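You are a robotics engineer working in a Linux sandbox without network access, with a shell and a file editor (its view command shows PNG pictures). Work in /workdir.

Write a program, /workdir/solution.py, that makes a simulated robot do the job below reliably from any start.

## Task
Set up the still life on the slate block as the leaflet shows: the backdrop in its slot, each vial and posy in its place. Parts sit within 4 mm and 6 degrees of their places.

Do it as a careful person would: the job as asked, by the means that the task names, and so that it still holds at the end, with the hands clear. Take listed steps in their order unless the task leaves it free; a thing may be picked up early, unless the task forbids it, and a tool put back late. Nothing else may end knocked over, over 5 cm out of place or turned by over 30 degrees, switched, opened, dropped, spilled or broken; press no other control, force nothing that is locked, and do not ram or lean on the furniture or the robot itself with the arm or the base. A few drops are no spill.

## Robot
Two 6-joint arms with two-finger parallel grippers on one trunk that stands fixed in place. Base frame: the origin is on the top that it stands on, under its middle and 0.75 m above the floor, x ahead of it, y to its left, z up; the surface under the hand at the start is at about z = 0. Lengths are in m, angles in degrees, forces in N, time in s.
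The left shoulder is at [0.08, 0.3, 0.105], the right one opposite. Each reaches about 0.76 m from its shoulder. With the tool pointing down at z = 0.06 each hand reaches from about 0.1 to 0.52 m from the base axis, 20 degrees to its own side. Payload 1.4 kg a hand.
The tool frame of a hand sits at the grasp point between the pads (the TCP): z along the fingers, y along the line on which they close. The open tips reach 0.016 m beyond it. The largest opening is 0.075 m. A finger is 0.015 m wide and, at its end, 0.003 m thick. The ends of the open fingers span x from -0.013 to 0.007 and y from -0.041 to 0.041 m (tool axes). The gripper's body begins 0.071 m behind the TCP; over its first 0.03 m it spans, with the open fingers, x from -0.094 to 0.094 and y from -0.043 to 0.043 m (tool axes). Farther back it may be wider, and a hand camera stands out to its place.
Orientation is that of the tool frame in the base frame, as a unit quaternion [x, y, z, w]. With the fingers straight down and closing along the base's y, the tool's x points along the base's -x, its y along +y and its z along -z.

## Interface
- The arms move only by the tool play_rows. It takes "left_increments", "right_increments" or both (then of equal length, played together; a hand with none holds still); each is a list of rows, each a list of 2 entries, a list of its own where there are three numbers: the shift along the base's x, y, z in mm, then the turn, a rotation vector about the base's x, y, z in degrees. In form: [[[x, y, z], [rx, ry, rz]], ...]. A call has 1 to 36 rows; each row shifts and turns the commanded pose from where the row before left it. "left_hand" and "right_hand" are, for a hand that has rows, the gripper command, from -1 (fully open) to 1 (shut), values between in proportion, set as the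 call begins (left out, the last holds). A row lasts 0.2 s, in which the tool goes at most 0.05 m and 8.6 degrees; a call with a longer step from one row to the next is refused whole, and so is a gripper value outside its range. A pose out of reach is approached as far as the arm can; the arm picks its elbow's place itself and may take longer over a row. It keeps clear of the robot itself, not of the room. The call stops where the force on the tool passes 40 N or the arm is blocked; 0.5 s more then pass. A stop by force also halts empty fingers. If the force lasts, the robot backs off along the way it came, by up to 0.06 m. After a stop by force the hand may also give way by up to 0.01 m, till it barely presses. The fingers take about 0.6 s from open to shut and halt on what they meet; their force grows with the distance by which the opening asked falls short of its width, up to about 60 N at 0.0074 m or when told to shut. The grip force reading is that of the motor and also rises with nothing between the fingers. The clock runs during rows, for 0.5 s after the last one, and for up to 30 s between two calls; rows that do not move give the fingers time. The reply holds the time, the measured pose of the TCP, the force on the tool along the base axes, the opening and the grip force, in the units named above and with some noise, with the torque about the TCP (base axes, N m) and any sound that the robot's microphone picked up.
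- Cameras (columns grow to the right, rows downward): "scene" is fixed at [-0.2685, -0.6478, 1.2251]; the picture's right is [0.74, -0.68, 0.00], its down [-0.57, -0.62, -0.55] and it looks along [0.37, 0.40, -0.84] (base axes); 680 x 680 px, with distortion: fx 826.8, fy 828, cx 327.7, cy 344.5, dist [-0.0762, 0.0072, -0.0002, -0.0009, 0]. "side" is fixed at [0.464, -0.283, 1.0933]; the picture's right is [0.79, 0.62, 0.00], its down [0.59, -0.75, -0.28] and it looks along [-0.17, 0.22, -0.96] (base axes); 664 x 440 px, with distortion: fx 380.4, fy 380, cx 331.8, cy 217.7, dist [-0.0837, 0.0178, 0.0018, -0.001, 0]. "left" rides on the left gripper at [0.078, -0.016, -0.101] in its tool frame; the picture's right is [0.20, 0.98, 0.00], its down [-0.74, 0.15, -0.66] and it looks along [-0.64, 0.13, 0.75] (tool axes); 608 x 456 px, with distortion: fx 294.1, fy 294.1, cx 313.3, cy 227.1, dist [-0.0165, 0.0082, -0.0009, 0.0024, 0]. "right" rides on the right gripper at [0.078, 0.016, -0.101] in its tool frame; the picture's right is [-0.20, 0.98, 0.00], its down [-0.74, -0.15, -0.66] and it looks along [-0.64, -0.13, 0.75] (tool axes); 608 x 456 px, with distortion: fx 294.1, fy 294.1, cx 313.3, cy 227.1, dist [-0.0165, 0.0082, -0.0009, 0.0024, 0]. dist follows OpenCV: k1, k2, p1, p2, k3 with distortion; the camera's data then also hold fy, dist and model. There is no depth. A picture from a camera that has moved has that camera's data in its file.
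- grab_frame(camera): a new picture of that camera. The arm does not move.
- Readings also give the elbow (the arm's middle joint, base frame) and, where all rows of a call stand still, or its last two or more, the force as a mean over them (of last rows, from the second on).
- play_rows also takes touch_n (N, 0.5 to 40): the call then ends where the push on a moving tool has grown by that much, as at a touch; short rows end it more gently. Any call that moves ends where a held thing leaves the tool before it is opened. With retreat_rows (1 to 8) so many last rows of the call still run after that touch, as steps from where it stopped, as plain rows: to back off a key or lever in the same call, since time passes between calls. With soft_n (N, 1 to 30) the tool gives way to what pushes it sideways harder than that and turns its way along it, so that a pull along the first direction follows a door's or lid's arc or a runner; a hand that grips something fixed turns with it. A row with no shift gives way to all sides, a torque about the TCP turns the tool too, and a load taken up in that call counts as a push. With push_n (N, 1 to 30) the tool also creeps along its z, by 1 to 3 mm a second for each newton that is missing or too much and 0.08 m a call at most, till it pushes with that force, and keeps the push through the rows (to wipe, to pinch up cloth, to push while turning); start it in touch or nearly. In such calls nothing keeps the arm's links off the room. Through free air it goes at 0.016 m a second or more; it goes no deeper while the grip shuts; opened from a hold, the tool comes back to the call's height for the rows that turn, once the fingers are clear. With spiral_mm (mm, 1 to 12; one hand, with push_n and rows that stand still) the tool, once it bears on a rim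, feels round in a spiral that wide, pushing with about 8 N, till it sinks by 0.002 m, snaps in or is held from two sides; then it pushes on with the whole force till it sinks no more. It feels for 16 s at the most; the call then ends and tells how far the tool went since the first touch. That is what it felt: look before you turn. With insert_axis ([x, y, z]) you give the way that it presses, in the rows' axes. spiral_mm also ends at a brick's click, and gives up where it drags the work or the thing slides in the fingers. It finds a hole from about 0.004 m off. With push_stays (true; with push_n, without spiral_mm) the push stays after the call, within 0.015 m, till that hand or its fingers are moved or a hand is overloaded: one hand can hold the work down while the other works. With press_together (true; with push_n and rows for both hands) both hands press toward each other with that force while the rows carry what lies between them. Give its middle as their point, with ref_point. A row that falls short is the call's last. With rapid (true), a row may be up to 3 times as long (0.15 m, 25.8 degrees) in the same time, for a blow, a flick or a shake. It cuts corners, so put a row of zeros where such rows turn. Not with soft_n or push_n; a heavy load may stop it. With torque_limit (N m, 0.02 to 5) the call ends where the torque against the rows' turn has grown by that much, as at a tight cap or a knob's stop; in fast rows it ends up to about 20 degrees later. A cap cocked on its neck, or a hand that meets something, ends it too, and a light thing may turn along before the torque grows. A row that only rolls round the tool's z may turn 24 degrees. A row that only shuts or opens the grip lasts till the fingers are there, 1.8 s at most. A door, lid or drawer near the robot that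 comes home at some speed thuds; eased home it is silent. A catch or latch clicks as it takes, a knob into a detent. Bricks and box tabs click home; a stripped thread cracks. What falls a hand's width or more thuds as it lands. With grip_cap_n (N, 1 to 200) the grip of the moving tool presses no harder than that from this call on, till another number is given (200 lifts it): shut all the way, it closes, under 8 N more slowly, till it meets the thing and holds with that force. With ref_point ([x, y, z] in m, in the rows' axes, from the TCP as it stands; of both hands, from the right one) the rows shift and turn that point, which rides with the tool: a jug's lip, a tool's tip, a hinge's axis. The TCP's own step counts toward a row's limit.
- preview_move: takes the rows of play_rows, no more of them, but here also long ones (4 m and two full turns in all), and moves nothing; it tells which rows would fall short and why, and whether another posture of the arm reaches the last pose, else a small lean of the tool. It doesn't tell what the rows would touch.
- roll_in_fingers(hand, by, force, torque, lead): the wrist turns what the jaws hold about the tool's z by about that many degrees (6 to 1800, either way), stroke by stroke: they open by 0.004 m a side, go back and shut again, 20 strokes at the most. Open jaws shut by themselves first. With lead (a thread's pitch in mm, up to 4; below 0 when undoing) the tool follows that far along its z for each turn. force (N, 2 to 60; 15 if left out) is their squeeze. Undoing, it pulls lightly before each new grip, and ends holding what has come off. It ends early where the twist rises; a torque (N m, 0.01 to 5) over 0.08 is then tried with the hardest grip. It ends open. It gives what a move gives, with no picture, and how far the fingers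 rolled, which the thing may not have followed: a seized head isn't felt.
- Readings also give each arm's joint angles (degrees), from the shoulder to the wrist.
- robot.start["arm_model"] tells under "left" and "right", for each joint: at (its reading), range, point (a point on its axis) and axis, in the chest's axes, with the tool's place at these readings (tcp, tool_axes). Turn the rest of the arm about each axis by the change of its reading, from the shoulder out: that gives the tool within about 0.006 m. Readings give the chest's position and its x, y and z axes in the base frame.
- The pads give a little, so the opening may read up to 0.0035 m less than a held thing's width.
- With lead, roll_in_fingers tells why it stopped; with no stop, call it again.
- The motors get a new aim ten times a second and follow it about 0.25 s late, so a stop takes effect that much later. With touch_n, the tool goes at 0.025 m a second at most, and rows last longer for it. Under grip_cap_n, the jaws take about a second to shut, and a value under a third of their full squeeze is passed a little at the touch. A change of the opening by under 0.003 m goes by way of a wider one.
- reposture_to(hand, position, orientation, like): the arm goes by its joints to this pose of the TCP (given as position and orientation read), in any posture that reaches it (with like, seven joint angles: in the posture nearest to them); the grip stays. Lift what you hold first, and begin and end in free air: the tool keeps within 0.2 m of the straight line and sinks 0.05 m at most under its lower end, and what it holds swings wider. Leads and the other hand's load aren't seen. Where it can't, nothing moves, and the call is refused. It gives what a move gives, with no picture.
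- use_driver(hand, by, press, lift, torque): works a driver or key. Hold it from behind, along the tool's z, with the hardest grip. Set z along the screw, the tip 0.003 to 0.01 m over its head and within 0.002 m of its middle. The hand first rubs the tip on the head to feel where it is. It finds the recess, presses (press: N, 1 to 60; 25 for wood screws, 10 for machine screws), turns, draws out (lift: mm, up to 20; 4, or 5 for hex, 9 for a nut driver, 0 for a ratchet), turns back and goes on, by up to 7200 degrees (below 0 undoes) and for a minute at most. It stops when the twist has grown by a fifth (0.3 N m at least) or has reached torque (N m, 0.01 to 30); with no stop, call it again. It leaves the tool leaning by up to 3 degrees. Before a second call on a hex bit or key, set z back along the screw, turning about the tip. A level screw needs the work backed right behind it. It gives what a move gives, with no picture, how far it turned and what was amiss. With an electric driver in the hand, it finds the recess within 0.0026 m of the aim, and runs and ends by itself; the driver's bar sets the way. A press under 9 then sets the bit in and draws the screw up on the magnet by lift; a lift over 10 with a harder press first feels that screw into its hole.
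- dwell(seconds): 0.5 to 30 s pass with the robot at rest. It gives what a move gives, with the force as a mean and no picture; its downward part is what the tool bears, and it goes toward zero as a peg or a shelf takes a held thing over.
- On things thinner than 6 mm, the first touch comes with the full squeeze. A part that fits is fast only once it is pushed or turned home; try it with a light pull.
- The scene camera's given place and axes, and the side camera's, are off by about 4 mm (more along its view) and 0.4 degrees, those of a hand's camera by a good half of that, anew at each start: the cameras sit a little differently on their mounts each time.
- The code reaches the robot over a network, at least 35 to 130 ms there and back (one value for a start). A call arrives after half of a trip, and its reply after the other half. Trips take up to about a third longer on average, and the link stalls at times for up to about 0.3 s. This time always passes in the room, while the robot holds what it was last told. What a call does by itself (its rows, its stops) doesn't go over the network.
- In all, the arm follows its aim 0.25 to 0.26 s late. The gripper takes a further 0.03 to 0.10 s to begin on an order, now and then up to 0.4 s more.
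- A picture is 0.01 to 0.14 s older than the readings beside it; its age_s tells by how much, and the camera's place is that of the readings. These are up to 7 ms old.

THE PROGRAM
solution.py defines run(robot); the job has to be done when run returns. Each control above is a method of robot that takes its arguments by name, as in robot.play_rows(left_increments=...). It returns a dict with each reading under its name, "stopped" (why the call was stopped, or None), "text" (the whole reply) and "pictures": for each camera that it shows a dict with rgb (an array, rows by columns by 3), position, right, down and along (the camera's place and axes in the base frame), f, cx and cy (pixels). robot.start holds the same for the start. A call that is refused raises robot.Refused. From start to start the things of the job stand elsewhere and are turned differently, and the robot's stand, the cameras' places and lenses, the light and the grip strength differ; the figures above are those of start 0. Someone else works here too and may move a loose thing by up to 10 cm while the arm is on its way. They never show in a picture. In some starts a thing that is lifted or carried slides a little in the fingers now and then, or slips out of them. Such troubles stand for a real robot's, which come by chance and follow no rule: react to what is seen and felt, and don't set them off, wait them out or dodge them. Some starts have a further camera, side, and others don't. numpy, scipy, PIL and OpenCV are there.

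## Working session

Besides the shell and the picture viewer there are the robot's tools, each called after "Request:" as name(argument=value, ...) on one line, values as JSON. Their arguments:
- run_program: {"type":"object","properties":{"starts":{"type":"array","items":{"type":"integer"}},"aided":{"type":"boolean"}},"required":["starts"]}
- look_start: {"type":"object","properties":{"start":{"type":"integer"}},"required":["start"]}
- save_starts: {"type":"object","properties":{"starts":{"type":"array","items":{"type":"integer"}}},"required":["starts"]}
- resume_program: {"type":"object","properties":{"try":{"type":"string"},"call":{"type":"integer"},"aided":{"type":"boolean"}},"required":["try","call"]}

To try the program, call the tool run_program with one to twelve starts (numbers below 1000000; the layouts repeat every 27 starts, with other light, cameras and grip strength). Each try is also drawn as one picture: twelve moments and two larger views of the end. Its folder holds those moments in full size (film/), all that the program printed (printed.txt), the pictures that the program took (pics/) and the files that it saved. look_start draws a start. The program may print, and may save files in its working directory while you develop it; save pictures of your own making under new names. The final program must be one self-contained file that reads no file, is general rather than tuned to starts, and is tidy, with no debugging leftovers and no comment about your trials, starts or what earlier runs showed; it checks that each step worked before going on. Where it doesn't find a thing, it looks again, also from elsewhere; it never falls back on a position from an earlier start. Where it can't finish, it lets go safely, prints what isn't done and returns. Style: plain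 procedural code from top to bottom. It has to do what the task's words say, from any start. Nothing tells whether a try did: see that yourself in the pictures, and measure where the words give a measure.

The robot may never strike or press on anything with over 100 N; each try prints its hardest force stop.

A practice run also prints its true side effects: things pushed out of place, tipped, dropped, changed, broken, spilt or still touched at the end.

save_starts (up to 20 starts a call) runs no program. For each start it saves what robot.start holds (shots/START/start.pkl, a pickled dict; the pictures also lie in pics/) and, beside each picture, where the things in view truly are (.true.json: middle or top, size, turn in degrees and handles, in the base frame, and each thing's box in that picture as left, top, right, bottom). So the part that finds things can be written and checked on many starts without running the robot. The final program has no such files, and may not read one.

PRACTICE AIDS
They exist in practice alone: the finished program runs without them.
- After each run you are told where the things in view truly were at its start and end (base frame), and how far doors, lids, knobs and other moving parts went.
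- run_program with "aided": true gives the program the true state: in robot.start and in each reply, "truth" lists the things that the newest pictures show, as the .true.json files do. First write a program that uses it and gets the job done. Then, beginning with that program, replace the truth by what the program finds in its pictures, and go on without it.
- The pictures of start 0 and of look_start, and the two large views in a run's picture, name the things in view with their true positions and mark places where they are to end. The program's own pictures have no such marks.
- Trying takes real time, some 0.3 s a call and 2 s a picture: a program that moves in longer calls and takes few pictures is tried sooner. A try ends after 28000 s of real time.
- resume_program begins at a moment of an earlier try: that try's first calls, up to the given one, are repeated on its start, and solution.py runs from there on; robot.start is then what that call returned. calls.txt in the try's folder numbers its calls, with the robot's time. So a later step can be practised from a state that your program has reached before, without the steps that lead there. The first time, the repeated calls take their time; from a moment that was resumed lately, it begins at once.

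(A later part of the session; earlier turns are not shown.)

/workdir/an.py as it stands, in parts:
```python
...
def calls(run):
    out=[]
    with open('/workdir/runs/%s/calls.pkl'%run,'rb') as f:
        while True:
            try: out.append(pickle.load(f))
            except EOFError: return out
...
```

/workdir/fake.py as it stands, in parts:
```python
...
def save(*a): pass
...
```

Request:
run_program(starts=[319,813,826,828,829,831,833,835,812,817,822,810])

```text
start 319: the program ran to its end; ended at 1334 s after 712 calls; force stops 0; side effects: none; picture: runs/033_start319/film.png
truly, at the start (base frame, m): slate block middle [0.377, 0.027, 0.015], turned 16.0 degrees; backdrop board middle [0.133, 0.151, 0.116], turned -5.0 degrees; short glass vial middle [0.262, 0.158, 0.028], turned -86.0 degrees; pink dried posy middle [0.68, 0.036, 0.02], turned 4.0 degrees; medium glass vial middle [0.328, -0.117, 0.036], turned -71.0 degrees; yellow dried posy middle [0.684, -0.034, 0.02], turned 4.0 degrees; tall glass vial middle [0.119, -0.037, 0.044], turned 14.0 degrees; teal dried posy middle [0.675, 0.106, 0.02], turned 4.0 degrees; still life leaflet middle [0.523, 0.297, 0.133], turned 5.0 degrees; slotted block middle [0.133, 0.153, 0.013], turned -5.0 degrees; stem rest middle [0.605, 0.031, 0.007], turned 4.0 degrees
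truly, at the end (base frame, m): slate block middle [0.377, 0.027, 0.015], turned 16.0 degrees; backdrop board middle [0.369, 0.056, 0.118], turned 16.0 degrees; short glass vial middle [0.445, 0.028, 0.036], turned -141.0 degrees; pink dried posy middle [0.446, 0.027, 0.118], turned 106.0 degrees; medium glass vial middle [0.32, -0.008, 0.044], turned -77.0 degrees; yellow dried posy middle [0.32, -0.008, 0.118], turned 34.0 degrees; tall glass vial middle [0.383, 0.01, 0.052], turned -36.0 degrees; teal dried posy middle [0.384, 0.011, 0.118], turned 106.0 degrees; slotted block middle [0.135, 0.164, 0.013], turned -16.0 degrees; still life leaflet middle [0.523, 0.297, 0.133], turned 5.0 degrees
the yellow posy isn't seen where it should be
The still life is set up.

start 813: the program ran to its end; ended at 1225 s after 590 calls; force stops 0; side effects: none; picture: runs/033_start813/film.png
truly, at the start (base frame, m): slate block middle [0.436, -0.149, 0.015], turned 5.0 degrees; backdrop board middle [0.268, 0.134, 0.116], turned -55.0 degrees; short glass vial middle [0.323, -0.288, 0.028], turned 80.0 degrees; pink dried posy middle [0.549, -0.417, 0.02], turned -63.0 degrees; medium glass vial middle [0.294, -0.061, 0.036], turned -83.0 degrees; yellow dried posy middle [0.487, -0.448, 0.02], turned -63.0 degrees; tall glass vial middle [0.18, 0.018, 0.044], turned -47.0 degrees; teal dried posy middle [0.611, -0.385, 0.02], turned -63.0 degrees; slotted block middle [0.27, 0.135, 0.013], turned -55.0 degrees; still life leaflet middle [0.582, 0.034, 0.133], turned -45.0 degrees; stem rest middle [0.515, -0.35, 0.007], turned -63.0 degrees
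truly, at the end (base frame, m): slate block middle [0.436, -0.149, 0.015], turned 5.0 degrees; backdrop board middle [0.433, -0.118, 0.118], turned -174.0 degrees; short glass vial middle [0.503, -0.161, 0.036], turned -133.0 degrees; pink dried posy middle [0.502, -0.161, 0.118], turned 89.0 degrees; medium glass vial middle [0.374, -0.173, 0.044], turned 12.0 degrees; yellow dried posy middle [0.375, -0.172, 0.118], turned 57.0 degrees; tall glass vial middle [0.438, -0.167, 0.052], turned -115.0 degrees; teal dried posy middle [0.438, -0.168, 0.118], turned 89.0 degrees; slotted block middle [0.28, 0.142, 0.013], turned -56.0 degrees; stem rest middle [0.515, -0.35, 0.007], turned -63.0 degrees
the orange vial doesn't come to rest on its seat
The still life is set up.

start 826: the program ran to its end; ended at 1146 s after 590 calls; force stops 0; side effects: none; picture: runs/033_start826/film.png
truly, at the start (base frame, m): slate block middle [0.198, -0.12, 0.015], turned 127.0 degrees; backdrop board middle [0.366, 0.209, 0.116], turned -85.0 degrees; short glass vial middle [0.302, 0.337, 0.028], turned 17.0 degrees; pink dried posy middle [0.275, -0.407, 0.02], turned -72.0 degrees; medium glass vial middle [0.116, 0.044, 0.036], turned -123.0 degrees; yellow dried posy middle [0.209, -0.428, 0.02], turned -72.0 degrees; tall glass vial middle [0.181, 0.127, 0.044], turned -90.0 degrees; teal dried posy middle [0.342, -0.386, 0.02], turned -72.0 degrees; slotted block middle [0.369, 0.21, 0.013], turned -85.0 degrees; stem rest middle [0.253, -0.335, 0.007], turned -72.0 degrees; still life leaflet middle [0.517, -0.118, 0.133], turned -87.0 degrees
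truly, at the end (base frame, m): slate block middle [0.144, -0.178, 0.015], turned 123.0 degrees; backdrop board middle [0.118, -0.194, 0.118], turned -57.0 degrees; short glass vial middle [0.124, -0.114, 0.036], turned -40.0 degrees; pink dried posy middle [0.125, -0.114, 0.118], turned -141.0 degrees; medium glass vial middle [0.195, -0.223, 0.044], turned -172.0 degrees; yellow dried posy middle [0.195, -0.223, 0.118], turned -141.0 degrees; tall glass vial middle [0.16, -0.169, 0.052], turned -111.0 degrees; teal dried posy middle [0.16, -0.17, 0.118], turned -141.0 degrees; stem rest middle [0.253, -0.335, 0.007], turned -72.0 degrees; slotted block middle [0.367, 0.209, 0.013], turned -85.0 degrees; still life leaflet middle [0.517, -0.118, 0.133], turned -87.0 degrees
no longer seen where it was: block
The still life is set up.

start 828: the program ran to its end; ended at 782 s after 388 calls; force stops 0; side effects: none; picture: runs/033_start828/film.png
truly, at the start (base frame, m): slate block middle [0.426, -0.118, 0.015], turned -81.0 degrees; backdrop board middle [0.552, 0.207, 0.116], turned -126.0 degrees; short glass vial middle [0.489, 0.095, 0.028], turned -78.0 degrees; pink dried posy middle [0.366, -0.383, 0.02], turned -104.0 degrees; medium glass vial middle [0.327, -0.11, 0.036], turned 161.0 degrees; yellow dried posy middle [0.298, -0.367, 0.02], turned -104.0 degrees; tall glass vial middle [0.45, 0.16, 0.044], turned -83.0 degrees; teal dried posy middle [0.434, -0.4, 0.02], turned -104.0 degrees; slotted block middle [0.554, 0.206, 0.013], turned -126.0 degrees; stem rest middle [0.384, -0.31, 0.007], turned -104.0 degrees
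truly, at the end (base frame, m): slate block middle [0.426, -0.118, 0.015], turned -81.0 degrees; backdrop board middle [0.457, -0.114, 0.118], turned 99.0 degrees; short glass vial middle [0.418, -0.185, 0.036], turned 10.0 degrees; pink dried posy middle [0.42, -0.184, 0.118], turned 80.0 degrees; medium glass vial middle [0.398, -0.057, 0.044], turned 171.0 degrees; yellow dried posy middle [0.398, -0.058, 0.118], turned -20.0 degrees; tall glass vial middle [0.408, -0.121, 0.052], turned -110.0 degrees; teal dried posy middle [0.408, -0.121, 0.118], turned 81.0 degrees; stem rest middle [0.384, -0.31, 0.007], turned -104.0 degrees; slotted block middle [0.554, 0.206, 0.013], turned -126.0 degrees
The still life is set up.

start 829: the program ran to its end; ended at 1136 s after 586 calls; force stops 0; side effects: none; picture: runs/033_start829/film.png
truly, at the start (base frame, m): slate block middle [0.275, -0.107, 0.015], turned 133.0 degrees; backdrop board middle [0.472, 0.219, 0.116], turned -82.0 degrees; short glass vial middle [0.347, 0.139, 0.028], turned 126.0 degrees; pink dried posy middle [0.366, -0.387, 0.02], turned -105.0 degrees; medium glass vial middle [0.602, 0.157, 0.036], turned -163.0 degrees; yellow dried posy middle [0.299, -0.369, 0.02], turned -105.0 degrees; tall glass vial middle [0.352, 0.241, 0.044], turned -77.0 degrees; teal dried posy middle [0.434, -0.405, 0.02], turned -105.0 degrees; stem rest middle [0.386, -0.314, 0.007], turned -105.0 degrees; slotted block middle [0.474, 0.219, 0.013], turned -82.0 degrees; still life leaflet middle [0.611, -0.134, 0.133], turned -93.0 degrees
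truly, at the end (base frame, m): slate block middle [0.275, -0.107, 0.015], turned 133.0 degrees; backdrop board middle [0.251, -0.127, 0.118], turned -47.0 degrees; short glass vial middle [0.244, -0.047, 0.036], turned -12.0 degrees; pink dried posy middle [0.245, -0.048, 0.118], turned -130.0 degrees; yellow dried posy middle [0.333, -0.143, 0.118], turned -107.0 degrees; tall glass vial middle [0.288, -0.094, 0.052], turned -119.0 degrees; teal dried posy middle [0.288, -0.095, 0.118], turned -125.0 degrees; stem rest middle [0.386, -0.314, 0.007], turned -105.0 degrees; slotted block middle [0.471, 0.218, 0.013], turned -82.0 degrees; still life leaflet middle [0.611, -0.134, 0.133], turned -93.0 degrees
the teal posy isn't seen where it should be
The still life is set up.

start 831: the program ran to its end; ended at 947 s after 491 calls; force stops 0; side effects: none; picture: runs/033_start831/film.png
truly, at the start (base frame, m): slate block middle [0.365, -0.2, 0.015], turned 9.0 degrees; backdrop board middle [0.262, 0.159, 0.116], turned -12.0 degrees; short glass vial middle [0.03, -0.093, 0.028], turned 122.0 degrees; pink dried posy middle [0.48, -0.476, 0.02], turned -32.0 degrees; medium glass vial middle [0.271, -0.33, 0.036], turned 117.0 degrees; yellow dried posy middle [0.443, -0.535, 0.02], turned -32.0 degrees; tall glass vial middle [0.167, 0.071, 0.044], turned -32.0 degrees; teal dried posy middle [0.517, -0.416, 0.02], turned -32.0 degrees; slotted block middle [0.263, 0.161, 0.013], turned -12.0 degrees; stem rest middle [0.416, -0.436, 0.007], turned -32.0 degrees; still life leaflet middle [0.571, -0.067, 0.133], turned -43.0 degrees
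truly, at the end (base frame, m): slate block middle [0.365, -0.2, 0.015], turned 9.0 degrees; backdrop board middle [0.36, -0.169, 0.118], turned 10.0 degrees; short glass vial middle [0.432, -0.207, 0.036], turned 65.0 degrees; pink dried posy middle [0.432, -0.206, 0.118], turned 81.0 degrees; medium glass vial middle [0.304, -0.228, 0.044], turned 138.0 degrees; yellow dried posy middle [0.305, -0.229, 0.118], turned 45.0 degrees; tall glass vial middle [0.368, -0.218, 0.052], turned -70.0 degrees; teal dried posy middle [0.368, -0.218, 0.118], turned 81.0 degrees; slotted block middle [0.263, 0.161, 0.013], turned -12.0 degrees; stem rest middle [0.416, -0.436, 0.007], turned -32.0 degrees; still life leaflet middle [0.571, -0.067, 0.133], turned -43.0 degrees
The still life is set up.

start 833: the program ran to its end; ended at 803 s after 413 calls; force stops 0; side effects: none; picture: runs/033_start833/film.png
truly, at the start (base frame, m): slate block middle [0.267, -0.055, 0.015], turned 5.0 degrees; backdrop board middle [0.493, 0.079, 0.116], turned -64.0 degrees; short glass vial middle [0.365, 0.127, 0.028], turned 52.0 degrees; pink dried posy middle [0.327, -0.432, 0.02], turned -69.0 degrees; medium glass vial middle [0.341, -0.152, 0.036], turned -113.0 degrees; yellow dried posy middle [0.261, -0.457, 0.02], turned -69.0 degrees; tall glass vial middle [0.285, 0.186, 0.044], turned -84.0 degrees; teal dried posy middle [0.392, -0.407, 0.02], turned -69.0 degrees; stem rest middle [0.3, -0.362, 0.007], turned -69.0 degrees; slotted block middle [0.494, 0.08, 0.013], turned -64.0 degrees; clear pane middle [0.276, 0.663, 0.095], turned -90.0 degrees; slotted block middle [0.277, 0.663, 0.013], turned -90.0 degrees; still life leaflet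 middle [0.622, -0.25, 0.133], turned -87.0 degrees
truly, at the end (base frame, m): slate block middle [0.267, -0.055, 0.015], turned 5.0 degrees; backdrop board middle [0.264, -0.024, 0.118], turned 5.0 degrees; short glass vial middle [0.334, -0.067, 0.036], turned 153.0 degrees; pink dried posy middle [0.333, -0.067, 0.118], turned 107.0 degrees; medium glass vial middle [0.204, -0.079, 0.044], turned -120.0 degrees; yellow dried posy middle [0.203, -0.079, 0.118], turned 29.0 degrees; tall glass vial middle [0.269, -0.073, 0.052], turned -24.0 degrees; teal dried posy middle [0.269, -0.072, 0.118], turned 95.0 degrees; stem rest middle [0.3, -0.362, 0.007], turned -69.0 degrees; still life leaflet middle [0.622, -0.25, 0.133], turned -87.0 degrees; clear pane middle [0.276, 0.663, 0.095], turned -90.0 degrees; slotted block middle [0.493, 0.08, 0.013], turned -64.0 degrees
The still life is set up.

start 835: the program ran to its end; ended at 994 s after 483 calls; force stops 0; side effects: none; picture: runs/033_start835/film.png
truly, at the start (base frame, m): slate block middle [0.381, -0.235, 0.015], turned 34.0 degrees; backdrop board middle [0.286, 0.019, 0.116], turned -35.0 degrees; short glass vial middle [0.263, -0.062, 0.028], turned 130.0 degrees; pink dried posy middle [0.552, -0.371, 0.02], turned -65.0 degrees; medium glass vial middle [0.407, -0.072, 0.036], turned -138.0 degrees; yellow dried posy middle [0.488, -0.401, 0.02], turned -65.0 degrees; tall glass vial middle [0.256, 0.161, 0.044], turned -69.0 degrees; teal dried posy middle [0.615, -0.341, 0.02], turned -65.0 degrees; slotted block middle [0.287, 0.021, 0.013], turned -35.0 degrees; still life leaflet middle [0.527, 0.076, 0.133], turned -47.0 degrees; stem rest middle [0.519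, -0.303, 0.007], turned -65.0 degrees
truly, at the end (base frame, m): slate block middle [0.381, -0.235, 0.015], turned 34.0 degrees; backdrop board middle [0.363, -0.209, 0.118], turned -146.0 degrees; short glass vial middle [0.445, -0.214, 0.036], turned -117.0 degrees; pink dried posy middle [0.446, -0.214, 0.118], turned 71.0 degrees; medium glass vial middle [0.337, -0.287, 0.044], turned -15.0 degrees; yellow dried posy middle [0.337, -0.287, 0.118], turned 34.0 degrees; tall glass vial middle [0.392, -0.25, 0.052], turned -62.0 degrees; teal dried posy middle [0.393, -0.251, 0.118], turned 76.0 degrees; stem rest middle [0.519, -0.303, 0.007], turned -65.0 degrees; slotted block middle [0.287, 0.022, 0.013], turned -35.0 degrees; still life leaflet middle [0.527, 0.076, 0.133], turned -47.0 degrees
no longer seen where it was: yellow posy
The still life is set up.

start 812: the program ran to its end; ended at 1592 s after 791 calls; force stops 0; side effects: none; picture: runs/033_start812/film.png
truly, at the start (base frame, m): slate block middle [0.196, -0.172, 0.015], turned 116.0 degrees; backdrop board middle [0.286, 0.146, 0.116], turned -12.0 degrees; short glass vial middle [0.419, -0.075, 0.028], turned -178.0 degrees; pink dried posy middle [0.489, -0.436, 0.02], turned -14.0 degrees; medium glass vial middle [0.36, -0.073, 0.036], turned -41.0 degrees; yellow dried posy middle [0.472, -0.504, 0.02], turned -14.0 degrees; tall glass vial middle [0.099, 0.067, 0.044], turned -41.0 degrees; teal dried posy middle [0.506, -0.368, 0.02], turned -14.0 degrees; slotted block middle [0.286, 0.148, 0.013], turned -12.0 degrees; stem rest middle [0.416, -0.418, 0.007], turned -14.0 degrees; still life leaflet middle [0.56, -0.025, 0.133], turned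 -44.0 degrees
truly, at the end (base frame, m): slate block middle [0.196, -0.171, 0.015], turned 116.0 degrees; backdrop board middle [0.168, -0.184, 0.118], turned -64.0 degrees; short glass vial middle [0.184, -0.105, 0.036], turned 43.0 degrees; pink dried posy middle [0.184, -0.105, 0.118], turned -130.0 degrees; medium glass vial middle [0.241, -0.222, 0.044], turned -117.0 degrees; yellow dried posy middle [0.24, -0.222, 0.118], turned -136.0 degrees; tall glass vial middle [0.212, -0.164, 0.052], turned -28.0 degrees; teal dried posy middle [0.212, -0.165, 0.118], turned -129.0 degrees; slotted block middle [0.287, 0.15, 0.013], turned -12.0 degrees; stem rest middle [0.416, -0.418, 0.007], turned -14.0 degrees; still life leaflet middle [0.56, -0.025, 0.133], turned -44.0 degrees
The still life is set up.

start 817: the program ran to its end; ended at 1166 s after 582 calls; force stops 0; side effects: none; picture: runs/033_start817/film.png
truly, at the start (base frame, m): slate block middle [0.247, -0.383, 0.015], turned 129.0 degrees; backdrop board middle [0.221, 0.098, 0.116], turned -67.0 degrees; short glass vial middle [0.385, -0.124, 0.028], turned 90.0 degrees; pink dried posy middle [0.543, -0.274, 0.02], turned -34.0 degrees; medium glass vial middle [0.329, -0.229, 0.036], turned -12.0 degrees; yellow dried posy middle [0.504, -0.333, 0.02], turned -34.0 degrees; tall glass vial middle [0.072, 0.08, 0.044], turned -37.0 degrees; teal dried posy middle [0.582, -0.216, 0.02], turned -34.0 degrees; stem rest middle [0.481, -0.233, 0.007], turned -34.0 degrees; slotted block middle [0.223, 0.099, 0.013], turned -67.0 degrees; still life leaflet middle [0.583, 0.021, 0.133], turned -46.0 degrees
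truly, at the end (base frame, m): slate block middle [0.247, -0.383, 0.015], turned 129.0 degrees; backdrop board middle [0.222, -0.402, 0.118], turned 129.0 degrees; short glass vial middle [0.22, -0.32, 0.036], turned 60.0 degrees; pink dried posy middle [0.221, -0.32, 0.118], turned -81.0 degrees; medium glass vial middle [0.301, -0.422, 0.044], turned -44.0 degrees; yellow dried posy middle [0.302, -0.422, 0.118], turned -88.0 degrees; tall glass vial middle [0.261, -0.371, 0.052], turned 86.0 degrees; teal dried posy middle [0.262, -0.373, 0.118], turned -63.0 degrees; slotted block middle [0.222, 0.098, 0.013], turned -67.0 degrees; stem rest middle [0.481, -0.233, 0.007], turned -34.0 degrees
The still life is set up.

start 822: the program ran to its end; ended at 1047 s after 551 calls; force stops 0; side effects: none; picture: runs/033_start822/film.png
truly, at the start (base frame, m): slate block middle [0.406, -0.242, 0.015], turned -137.0 degrees; backdrop board middle [0.242, 0.098, 0.116], turned -35.0 degrees; short glass vial middle [0.323, -0.063, 0.028], turned -57.0 degrees; pink dried posy middle [0.602, -0.38, 0.02], turned -37.0 degrees; medium glass vial middle [0.193, -0.151, 0.036], turned -54.0 degrees; yellow dried posy middle [0.561, -0.436, 0.02], turned -37.0 degrees; tall glass vial middle [0.138, 0.0, 0.044], turned -65.0 degrees; teal dried posy middle [0.644, -0.324, 0.02], turned -37.0 degrees; stem rest middle [0.542, -0.336, 0.007], turned -37.0 degrees; slotted block middle [0.243, 0.1, 0.013], turned -35.0 degrees; still life leaflet middle [0.562, 0.016, 0.133], turned -49.0 degrees
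truly, at the end (base frame, m): slate block middle [0.406, -0.242, 0.015], turned -137.0 degrees; backdrop board middle [0.426, -0.265, 0.118], turned 43.0 degrees; short glass vial middle [0.346, -0.273, 0.036], turned -98.0 degrees; pink dried posy middle [0.345, -0.273, 0.118], turned 31.0 degrees; medium glass vial middle [0.442, -0.185, 0.044], turned 171.0 degrees; yellow dried posy middle [0.441, -0.185, 0.118], turned -17.0 degrees; tall glass vial middle [0.394, -0.229, 0.052], turned -4.0 degrees; teal dried posy middle [0.393, -0.229, 0.118], turned -47.0 degrees; slotted block middle [0.243, 0.1, 0.013], turned -35.0 degrees; stem rest middle [0.542, -0.336, 0.007], turned -37.0 degrees
The still life is set up.

start 810: the program ran to its end; ended at 1304 s after 680 calls; force stops 0; side effects: none; picture: runs/033_start810/film.png
truly, at the start (base frame, m): slate block middle [0.366, -0.22, 0.015], turned 55.0 degrees; backdrop board middle [0.556, 0.096, 0.116], turned -111.0 degrees; short glass vial middle [0.404, -0.02, 0.028], turned -142.0 degrees; pink dried posy middle [0.274, -0.474, 0.02], turned -84.0 degrees; medium glass vial middle [0.241, -0.105, 0.036], turned -166.0 degrees; yellow dried posy middle [0.204, -0.481, 0.02], turned -84.0 degrees; tall glass vial middle [0.258, 0.187, 0.044], turned -65.0 degrees; teal dried posy middle [0.344, -0.467, 0.02], turned -84.0 degrees; stem rest middle [0.266, -0.399, 0.007], turned -84.0 degrees; still life leaflet middle [0.608, -0.237, 0.133], turned -97.0 degrees; slotted block middle [0.558, 0.095, 0.013], turned -111.0 degrees; clear pane middle [0.276, 0.663, 0.095], turned -90.0 degrees; slotted block middle [0.277, 0.663, 0.013], turned -90.0 degrees
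truly, at the end (base frame, m): slate block middle [0.366, -0.22, 0.015], turned 55.0 degrees; backdrop board middle [0.34, -0.203, 0.118], turned -125.0 degrees; short glass vial middle [0.418, -0.177, 0.036], turned -34.0 degrees; pink dried posy middle [0.418, -0.178, 0.118], turned 92.0 degrees; medium glass vial middle [0.344, -0.283, 0.044], turned -15.0 degrees; yellow dried posy middle [0.345, -0.283, 0.118], turned 61.0 degrees; tall glass vial middle [0.381, -0.23, 0.052], turned -46.0 degrees; teal dried posy middle [0.381, -0.229, 0.118], turned 67.0 degrees; stem rest middle [0.266, -0.399, 0.007], turned -84.0 degrees; still life leaflet middle [0.608, -0.237, 0.133], turned -97.0 degrees; slotted block middle [0.557, 0.095, 0.013], turned -111.0 degrees
The still life is set up.
```

```bash
cd /workdir && cat tmp/chk2.py && python tmp/chk2.py <<'E'
319 377 27 16 369 56 16 445 28 446 27 320 -8 320 -8 383 10 384 11
813 436 -149 5 433 -118 -174 503 -161 502 -161 374 -173 375 -172 438 -167 438 -168
826 144 -178 123 118 -194 -57 124 -114 125 -114 195 -223 195 -223 160 -169 160 -170
828 426 -118 -81 457 -114 99 418 -185 420 -184 398 -57 398 -58 408 -121 408 -121
829 275 -107 133 251 -127 -47 244 -47 245 -48 333 -143 333 -143 288 -94 288 -95
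831 365 -200 9 360 -169 10 432 -207 432 -206 304 -228 305 -229 368 -218 368 -218
833 267 -55 5 264 -24 5 334 -67 333 -67 204 -79 203 -79 269 -73 269 -72
835 381 -235 34 363 -209 -146 445 -214 446 -214 337 -287 337 -287 392 -250 393 -251
812 196 -171 116 168 -184 -64 184 -105 184 -105 241 -222 240 -222 212 -164 212 -165
817 247 -383 129 222 -402 129 220 -320 221 -320 301 -422 302 -422 261 -371 262 -373
822 406 -242 -137 426 -265 43 346 -273 345 -273 442 -185 441 -185 394 -229 393 -229
810 366 -220 55 340 -203 -125 418 -177 418 -178 344 -283 345 -283 381 -230 381 -229
E
for d in runs/033_*; do echo $d $(grep -c -i "blocked" $d/calls.txt) $(grep -c -i "thud" $d/calls.txt) $(grep -c -i "something outside" $d/calls.txt); done; ls runs/033_start319; sed -n 1,5p runs/033_start319/calls.txt | cut -c1-300
```

```text
import sys,numpy as np
# start bx by yaw | board xy yaw | green pink blue yellow orange teal (mm)
for l in sys.stdin:
    v=np.array(l.split(),float); s,b,yaw=v[0],v[1:3],np.radians(v[3]); R=np.array([[np.cos(yaw),np.sin(yaw)],[-np.sin(yaw),np.cos(yaw)]])
    P=np.r_[v[4:6],v[7:]].reshape(-1,2); G=np.array([(0,31),(65,-18),(65,-18),(-65,-18),(-65,-18),(0,-18),(0,-18)])
    d=(P-b)@R.T-G; print(int(s),'board',d[0].round(1),'turn',(v[6]-v[3]+90)%180-90,np.linalg.norm(d,axis=1).round(1))
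319 board [ 0.3 -0.9] turn 0.0 [1.  0.7 1.7 0.6 0.6 1.1 2.4]
813 board [-0.3  0.1] turn 1.0 [0.3 0.7 0.4 1.3 2.3 0.4 1.2]
826 board [ 0.7 -0.5] turn 0.0 [0.9 0.4 1.3 0.6 0.6 1.2 2. ]
828 board [0.9 0.2] turn 0.0 [0.9 0.4 1.9 0.4 1.4 0.3 0.3]
829 board [1.7 0.2] turn 0.0 [1.8 0.2 1.4 0.9 0.9 0.7 0.3]
831 board [-0.1  0.4] turn 1.0 [0.4 0.6 1.6 0.4 1.7 0.3 0.3]
833 board [-0.3  0.1] turn 0.0 [0.3 0.7 0.4 0.4 0.9 0.4 1. ]
835 board [-0.4  0.6] turn 0.0 [0.7 0.4 1.1 0.8 0.8 0.9 2.2]
812 board [ 0.6 -0.1] turn 0.0 [0.6 0.4 0.4 0.6 0.8 0.9 1.9]
817 board [1.  0.4] turn 0.0 [1.  1.2 1.5 0.9 0.2 0.7 1.7]
822 board [ 1.1 -0.5] turn 0.0 [1.2 0.2 1.2 0.9 0.6 0.3 0.7]
810 board [-1.  0.] turn 0.0 [1.  0.1 0.9 0.8 1.6 0.4 1.3]
runs/033_start319 0 0 0
runs/033_start810 0 0 0
runs/033_start812 0 0 0
runs/033_start813 0 0 0
runs/033_start817 0 0 0
runs/033_start822 0 0 0
runs/033_start826 0 0 0
runs/033_start828 0 0 0
runs/033_start829 0 0 0
runs/033_start831 0 0 0
runs/033_start833 0 0 0
runs/033_start835 0 0 0
calls.txt
film
film.png
pics
printed.txt
solution.py
1 2.8 s play_rows
2 6.8 s play_rows
3 8.1 s play_rows
4 11.7 s play_rows
5 11.8 s grab_frame
```

View /workdir/runs/033_start829/film.png

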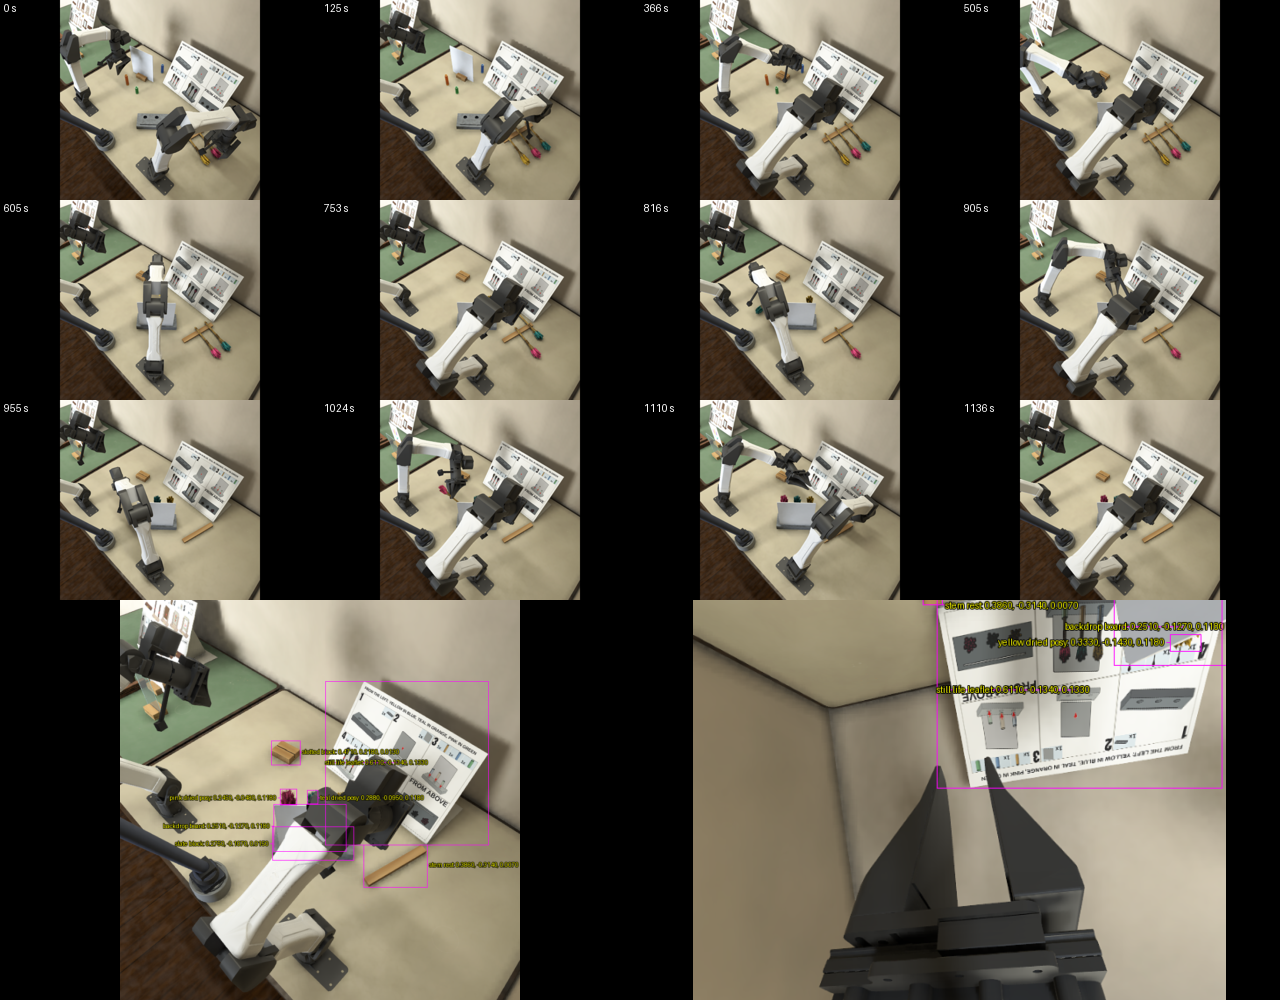

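```bash
cd /workdir && ls runs/033_start829/pics | tail -12; ls runs/033_start829/pics | wc -l; ls runs/033_start826/pics | wc -l; ls runs/033_start826/pics | head -60 | tr '\n' ' '; ls runs/033_start826/film
```

```text
605_left.json
605_left.png
606_left.json
606_left.png
607_right.json
607_right.png
608_scene.json
608_scene.png
609_side.json
609_side.png
611_left.json
611_left.png
558
560
000_left.json 000_left.png 000_right.json 000_right.png 000_scene.json 000_scene.png 000_side.json 000_side.png 006_left.json 006_left.png 008_scene.json 008_scene.png 009_side.json 009_side.png 011_left.json 011_left.png 014_left.json 014_left.png 017_right.json 017_right.png 019_scene.json 019_scene.png 020_side.json 020_side.png 022_right.json 022_right.png 025_right.json 025_right.png 029_left.json 029_left.png 032_left.json 032_left.png 035_left.json 035_left.png 036_scene.json 036_scene.png 037_side.json 037_side.png 038_left.json 038_left.png 040_scene.json 040_scene.png 041_side.json 041_side.png 042_left.json 042_left.png 043_right.json 043_right.png 047_scene.json 047_scene.png 048_side.json 048_side.png 051_left.json 051_left.png 053_left.json 053_left.png 056_left.json 056_left.png 058_left.json 058_left.png 00_0s.png
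01_163s.png
02_409s.png
03_578s.png
04_696s.png
05_780s.png
06_845s.png
07_948s.png
08_1022s.png
09_1068s.png
10_1107s.png
11_1146s.png
```

View /workdir/runs/033_start826/film.png

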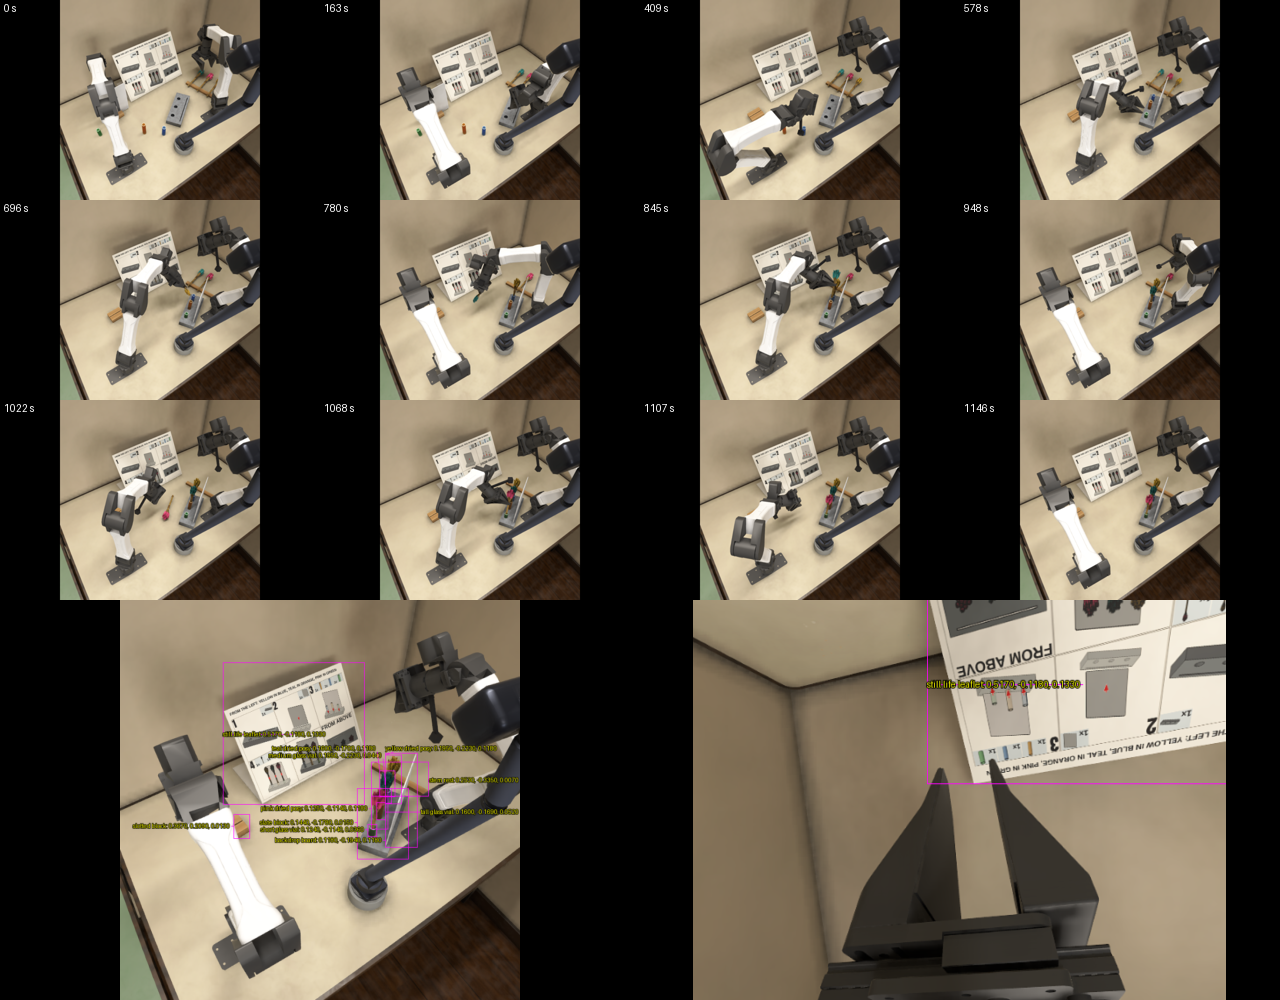

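```bash
cd /workdir && python - <<'E'
import glob
from PIL import Image
f=sorted(glob.glob('runs/033_start829/pics/*_left.png')+glob.glob('runs/033_start829/pics/*_right.png'))[-9:]
print([x.split('/')[-1] for x in f])
im=Image.new('RGB',(3*456,3*342))
for k,x in enumerate(f): im.paste(Image.open(x).resize((456,342)),(k%3*456,k//3*342))
im.save('tmp/m.png')
E
```

```text
['595_right.png', '597_right.png', '599_left.png', '600_left.png', '601_right.png', '605_left.png', '606_left.png', '607_right.png', '611_left.png']
```

View /workdir/tmp/m.png

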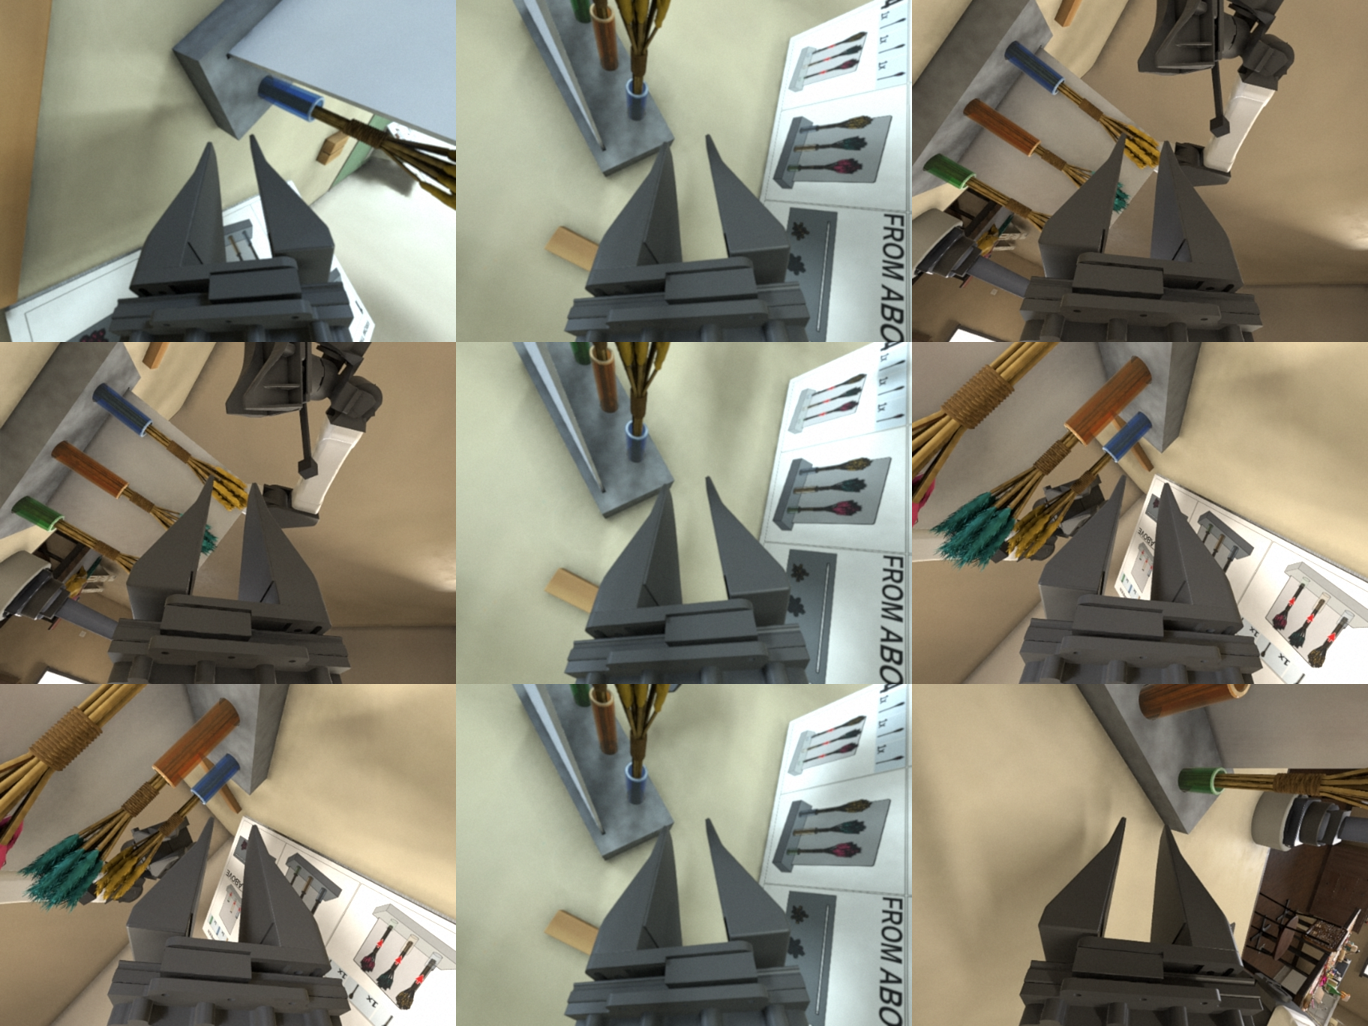

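```bash
cd /workdir && awk 'length>140 {print FILENAME": "FNR": "length}' solution.py; grep -n "#" solution.py | grep -v -- "-----" | cut -c1-170; grep -n -i "open(\|import \|pickle\|start [0-9]\|layout\|print(" solution.py; cat tmp/t86.py | head -40
```

```text
solution.py: 2021: 146
solution.py: 2030: 141
solution.py: 2033: 141
101:# How each arm's foot and joints are off from their readings, as far as the pictures have shown it.
199:# The leaflet, seen with the backdrop behind: from the left, yellow in blue, teal in orange, pink in green.
376:# Colour classes as (hue, half range, least saturation), and contrasts as weights on log red, green and blue.
449:# An outline is a list of strokes: points, outward normals, tangents, how deep the inside is, and its feature.
521:    # The fingers squeeze a posy thin along its whole length.
796:        if name in VIALS and name == view["in hand"]:  # its rim stands out in front of the fingers
828:BOARD_TWISTS = np.radians([0, 6, -6, 12, -12, 17, -17])  # where no grip is square to it, the board turns into the fingers
918:        released = steps[0] @ grips  # a posy that is let go early sinks on between the fingers
1079:    low[2] = np.clip(ends[:, 2].min() - 0.1, low[2], -0.7)  # a stretched elbow magnifies friction in the force reading
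1112:# Per joint: how far friction holds it back, how that and its sag grow with each N m of weight, and its N m a radian.
1353:# What is unknown of an arm: its joints' offsets, play and sag, its camera's mount and its foot.
1361:# How a part may stand in its opening: in any way, and when it has sunk home.
1755:# How a part may lie off its grip, in the tool's axes: held firmly, after a little slide, and after a long one.
1963:# A part enters its opening edge first. An entry holds the opening's pose, that edge in the part's frame, and axes
1964:# whose x and y point toward it. A step holds its rows; the edge's offset from the opening (x, y, z in mm); the part's
1965:# lean toward x and y (degrees); and the push on the edge (x, y, z in N).
2107:        if inside and name in POSIES:  # it may as well have gone down beside the vial
1:import itertools
3:import cv2
4:import numpy as np
5:from scipy.linalg import block_diag
6:from scipy.spatial.transform import Rotation
2349:        print(trouble)
2368:    print("Not in its place: " + ", ".join(missing) if missing else "The still life is set up.")
# when did things that were not in hand truly move?
exec(open('/workdir/an.py').read())
for run in sys.argv[1:]:
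    last={}; print('==',run)
    for n,k,kw,out in calls(run):
        for t in out.get('truth',[]):
            name=NAMES.get(t['name'])
            if name in('leaflet','rest','block'):
                c=np.array(t['centre'])
                if name in last and np.linalg.norm(c-last[name][1])>0.0009: print('  ',name,'between calls',last[name][0],n,((c-last[name][1])*1000).round(1))
                last[name]=n,c
```

```bash
cd /workdir && for s in 319 829 835 813 826; do echo $s $(grep -n dwell runs/033_start$s/calls.txt | tr '\n' ' '); done; cat runs/033_start319/pics/008_scene.json | head -c 600
```

```text
319 352:352 644.0 s dwell
829 378:378 746.0 s dwell
835 185:185 428.5 s dwell
813 242:242 526.8 s dwell
826 31:31 69.0 s dwellcat: runs/033_start319/pics/008_scene.json: No such file or directory
```

```bash
cd /workdir && cat > tmp/t96.py <<'E'
# side pictures at the start and round each dwell (=trouble) of unaided runs
import sys,glob,json
from PIL import Image,ImageDraw
rows=[]
for run in sys.argv[1:]:
    L=[l.split() for l in open(f'runs/{run}/calls.txt')]
    pics=sorted((p for p in glob.glob(f'runs/{run}/pics/*.png') if '/000_' not in p),key=lambda p:int(p.split('/')[-1].split('_')[0]))
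    for k,l in enumerate(L):
        if l[-1]=='dwell':
            n=sum(x[-1]=='grab_frame' for x in L[:k])
            before=[p for p in pics[:n] if 'side' in p]; after=[p for p in pics[n:] if 'side' in p]
            rows.append([before[max(-4,-len(before))],before[-1],after[1]])
im=Image.new('RGB',(3*560,371*len(rows)))
for r,row in enumerate(rows):
    for c,p in enumerate(row):
        t=Image.open(p).resize((560,371)); ImageDraw.Draw(t).text((3,3),p[5:],fill='red'); im.paste(t,(c*560,r*371))
im.save('tmp/m.png')
E
python tmp/t96.py 033_start319 033_start829 033_start835
```

```text
(no output)
```

View /workdir/tmp/m.png

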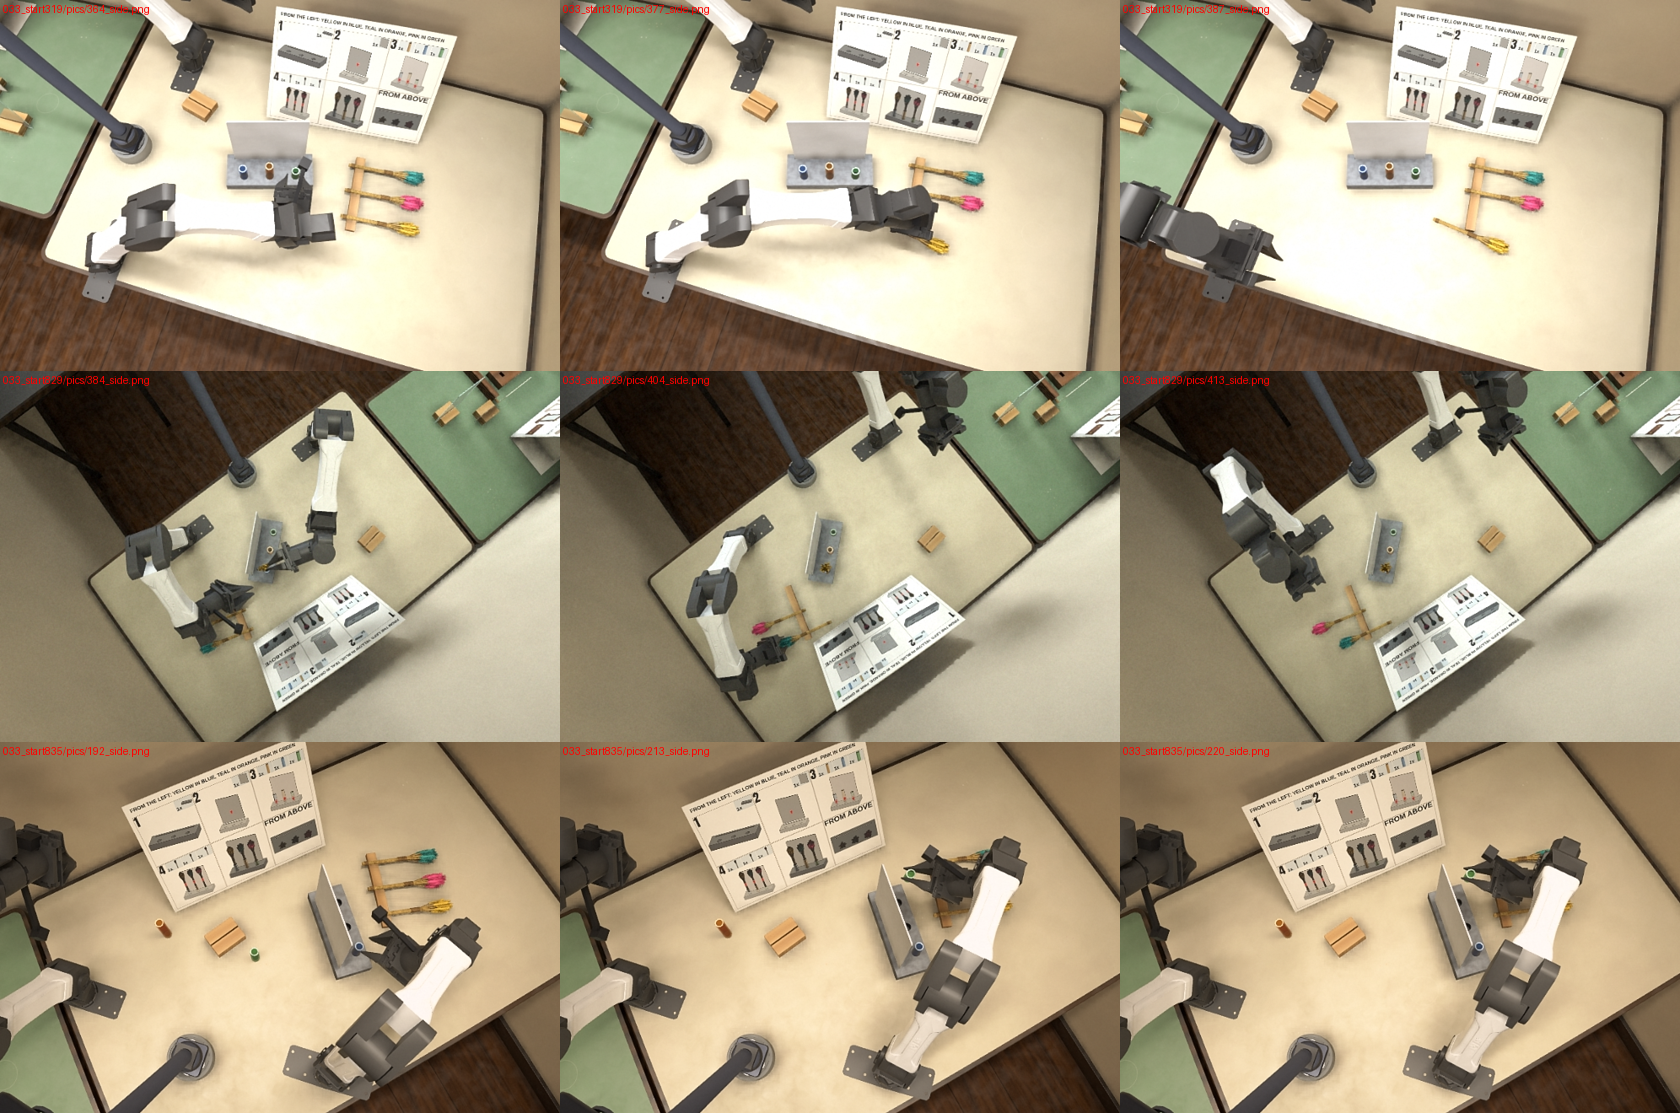

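```bash
cd /workdir && sed -n '2019,2034p' solution.py; grep -h "TROUBLE" runs/0[123]*/dev.txt 2>/dev/null | sed 's/^[0-9. ]*//' | sed 's/\[.*//' | cut -c1-80 | sed 's/left\|right/H/; s/pink\|teal\|yellow/P/; s/green\|blue\|orange/V/' | sort | uniq -c | sort -rn | head -30; ls -d runs/0[123]* | wc -l; grep -l "no hold of the board" runs/*/dev.txt runs/*/printed.txt
```

```text
                                             (4, -6, 0, -4, *lean, 0, 0, -1.5)])
    tilted = lean[0], 0
    offset = lead(job, hand, entry, [(0, -6, 0, -4, *lean, 0, 0, -1.5), (7, -6, 0, -7, *tilted, 0, 0, -1.2), (3, -5, 0, -8, *tilted, 0, 0, -0.8)])
    if offset[2] < -3.5 and abs(offset[1]) < 6:
        lead(job, hand, entry, [(0, -5, 0, -8, *tilted, 0, 0, -0.6), (7, 3, 0, -9, *tilted, 0.6, 0, -0.4),
                                (10, 2, 0, -10, 1, 0, 0.6, 0, 0), (5, 1, 0, -14, 0, 0, 0.3, 0, 0), (3, 0, 0, -14, 0, 0, 0, 0, 0)])


def offer_vial(job, hand, mouth):
    """Dips the foot's edge into the hole, rubs till it is centred and rights the vial."""
    entry, lean = poise(job, hand, mouth, (-1.2, 0, 5), [(8, 0), (5, 0), (1, 0)])
    offset = lead(job, hand, entry, [(0, -1.2, 0, 5, *lean, 0, 0, 0), (4, -1.2, 0, -1, *lean, 0, 0, 0), (4, -1.2, 0, -3, *lean, 0, 0, -2.6)])
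    if offset[2] > -6:
        lead(job, hand, entry, rubbing(3, lean, 2.6, 1.9))
    offset = lead(job, hand, entry, [(0, 0, 0, -3, *lean, 0.7, 0, -2.6), (10, 0, 0, -8, 0, 0, 0.7, 0, -2.6), (3, 0, 0, -12, 0, 0, 0, 0, -1)])
    if offset[2] > -8:
    245 
147
runs/019_start43/dev.txt
runs/019_start43/printed.txt
```

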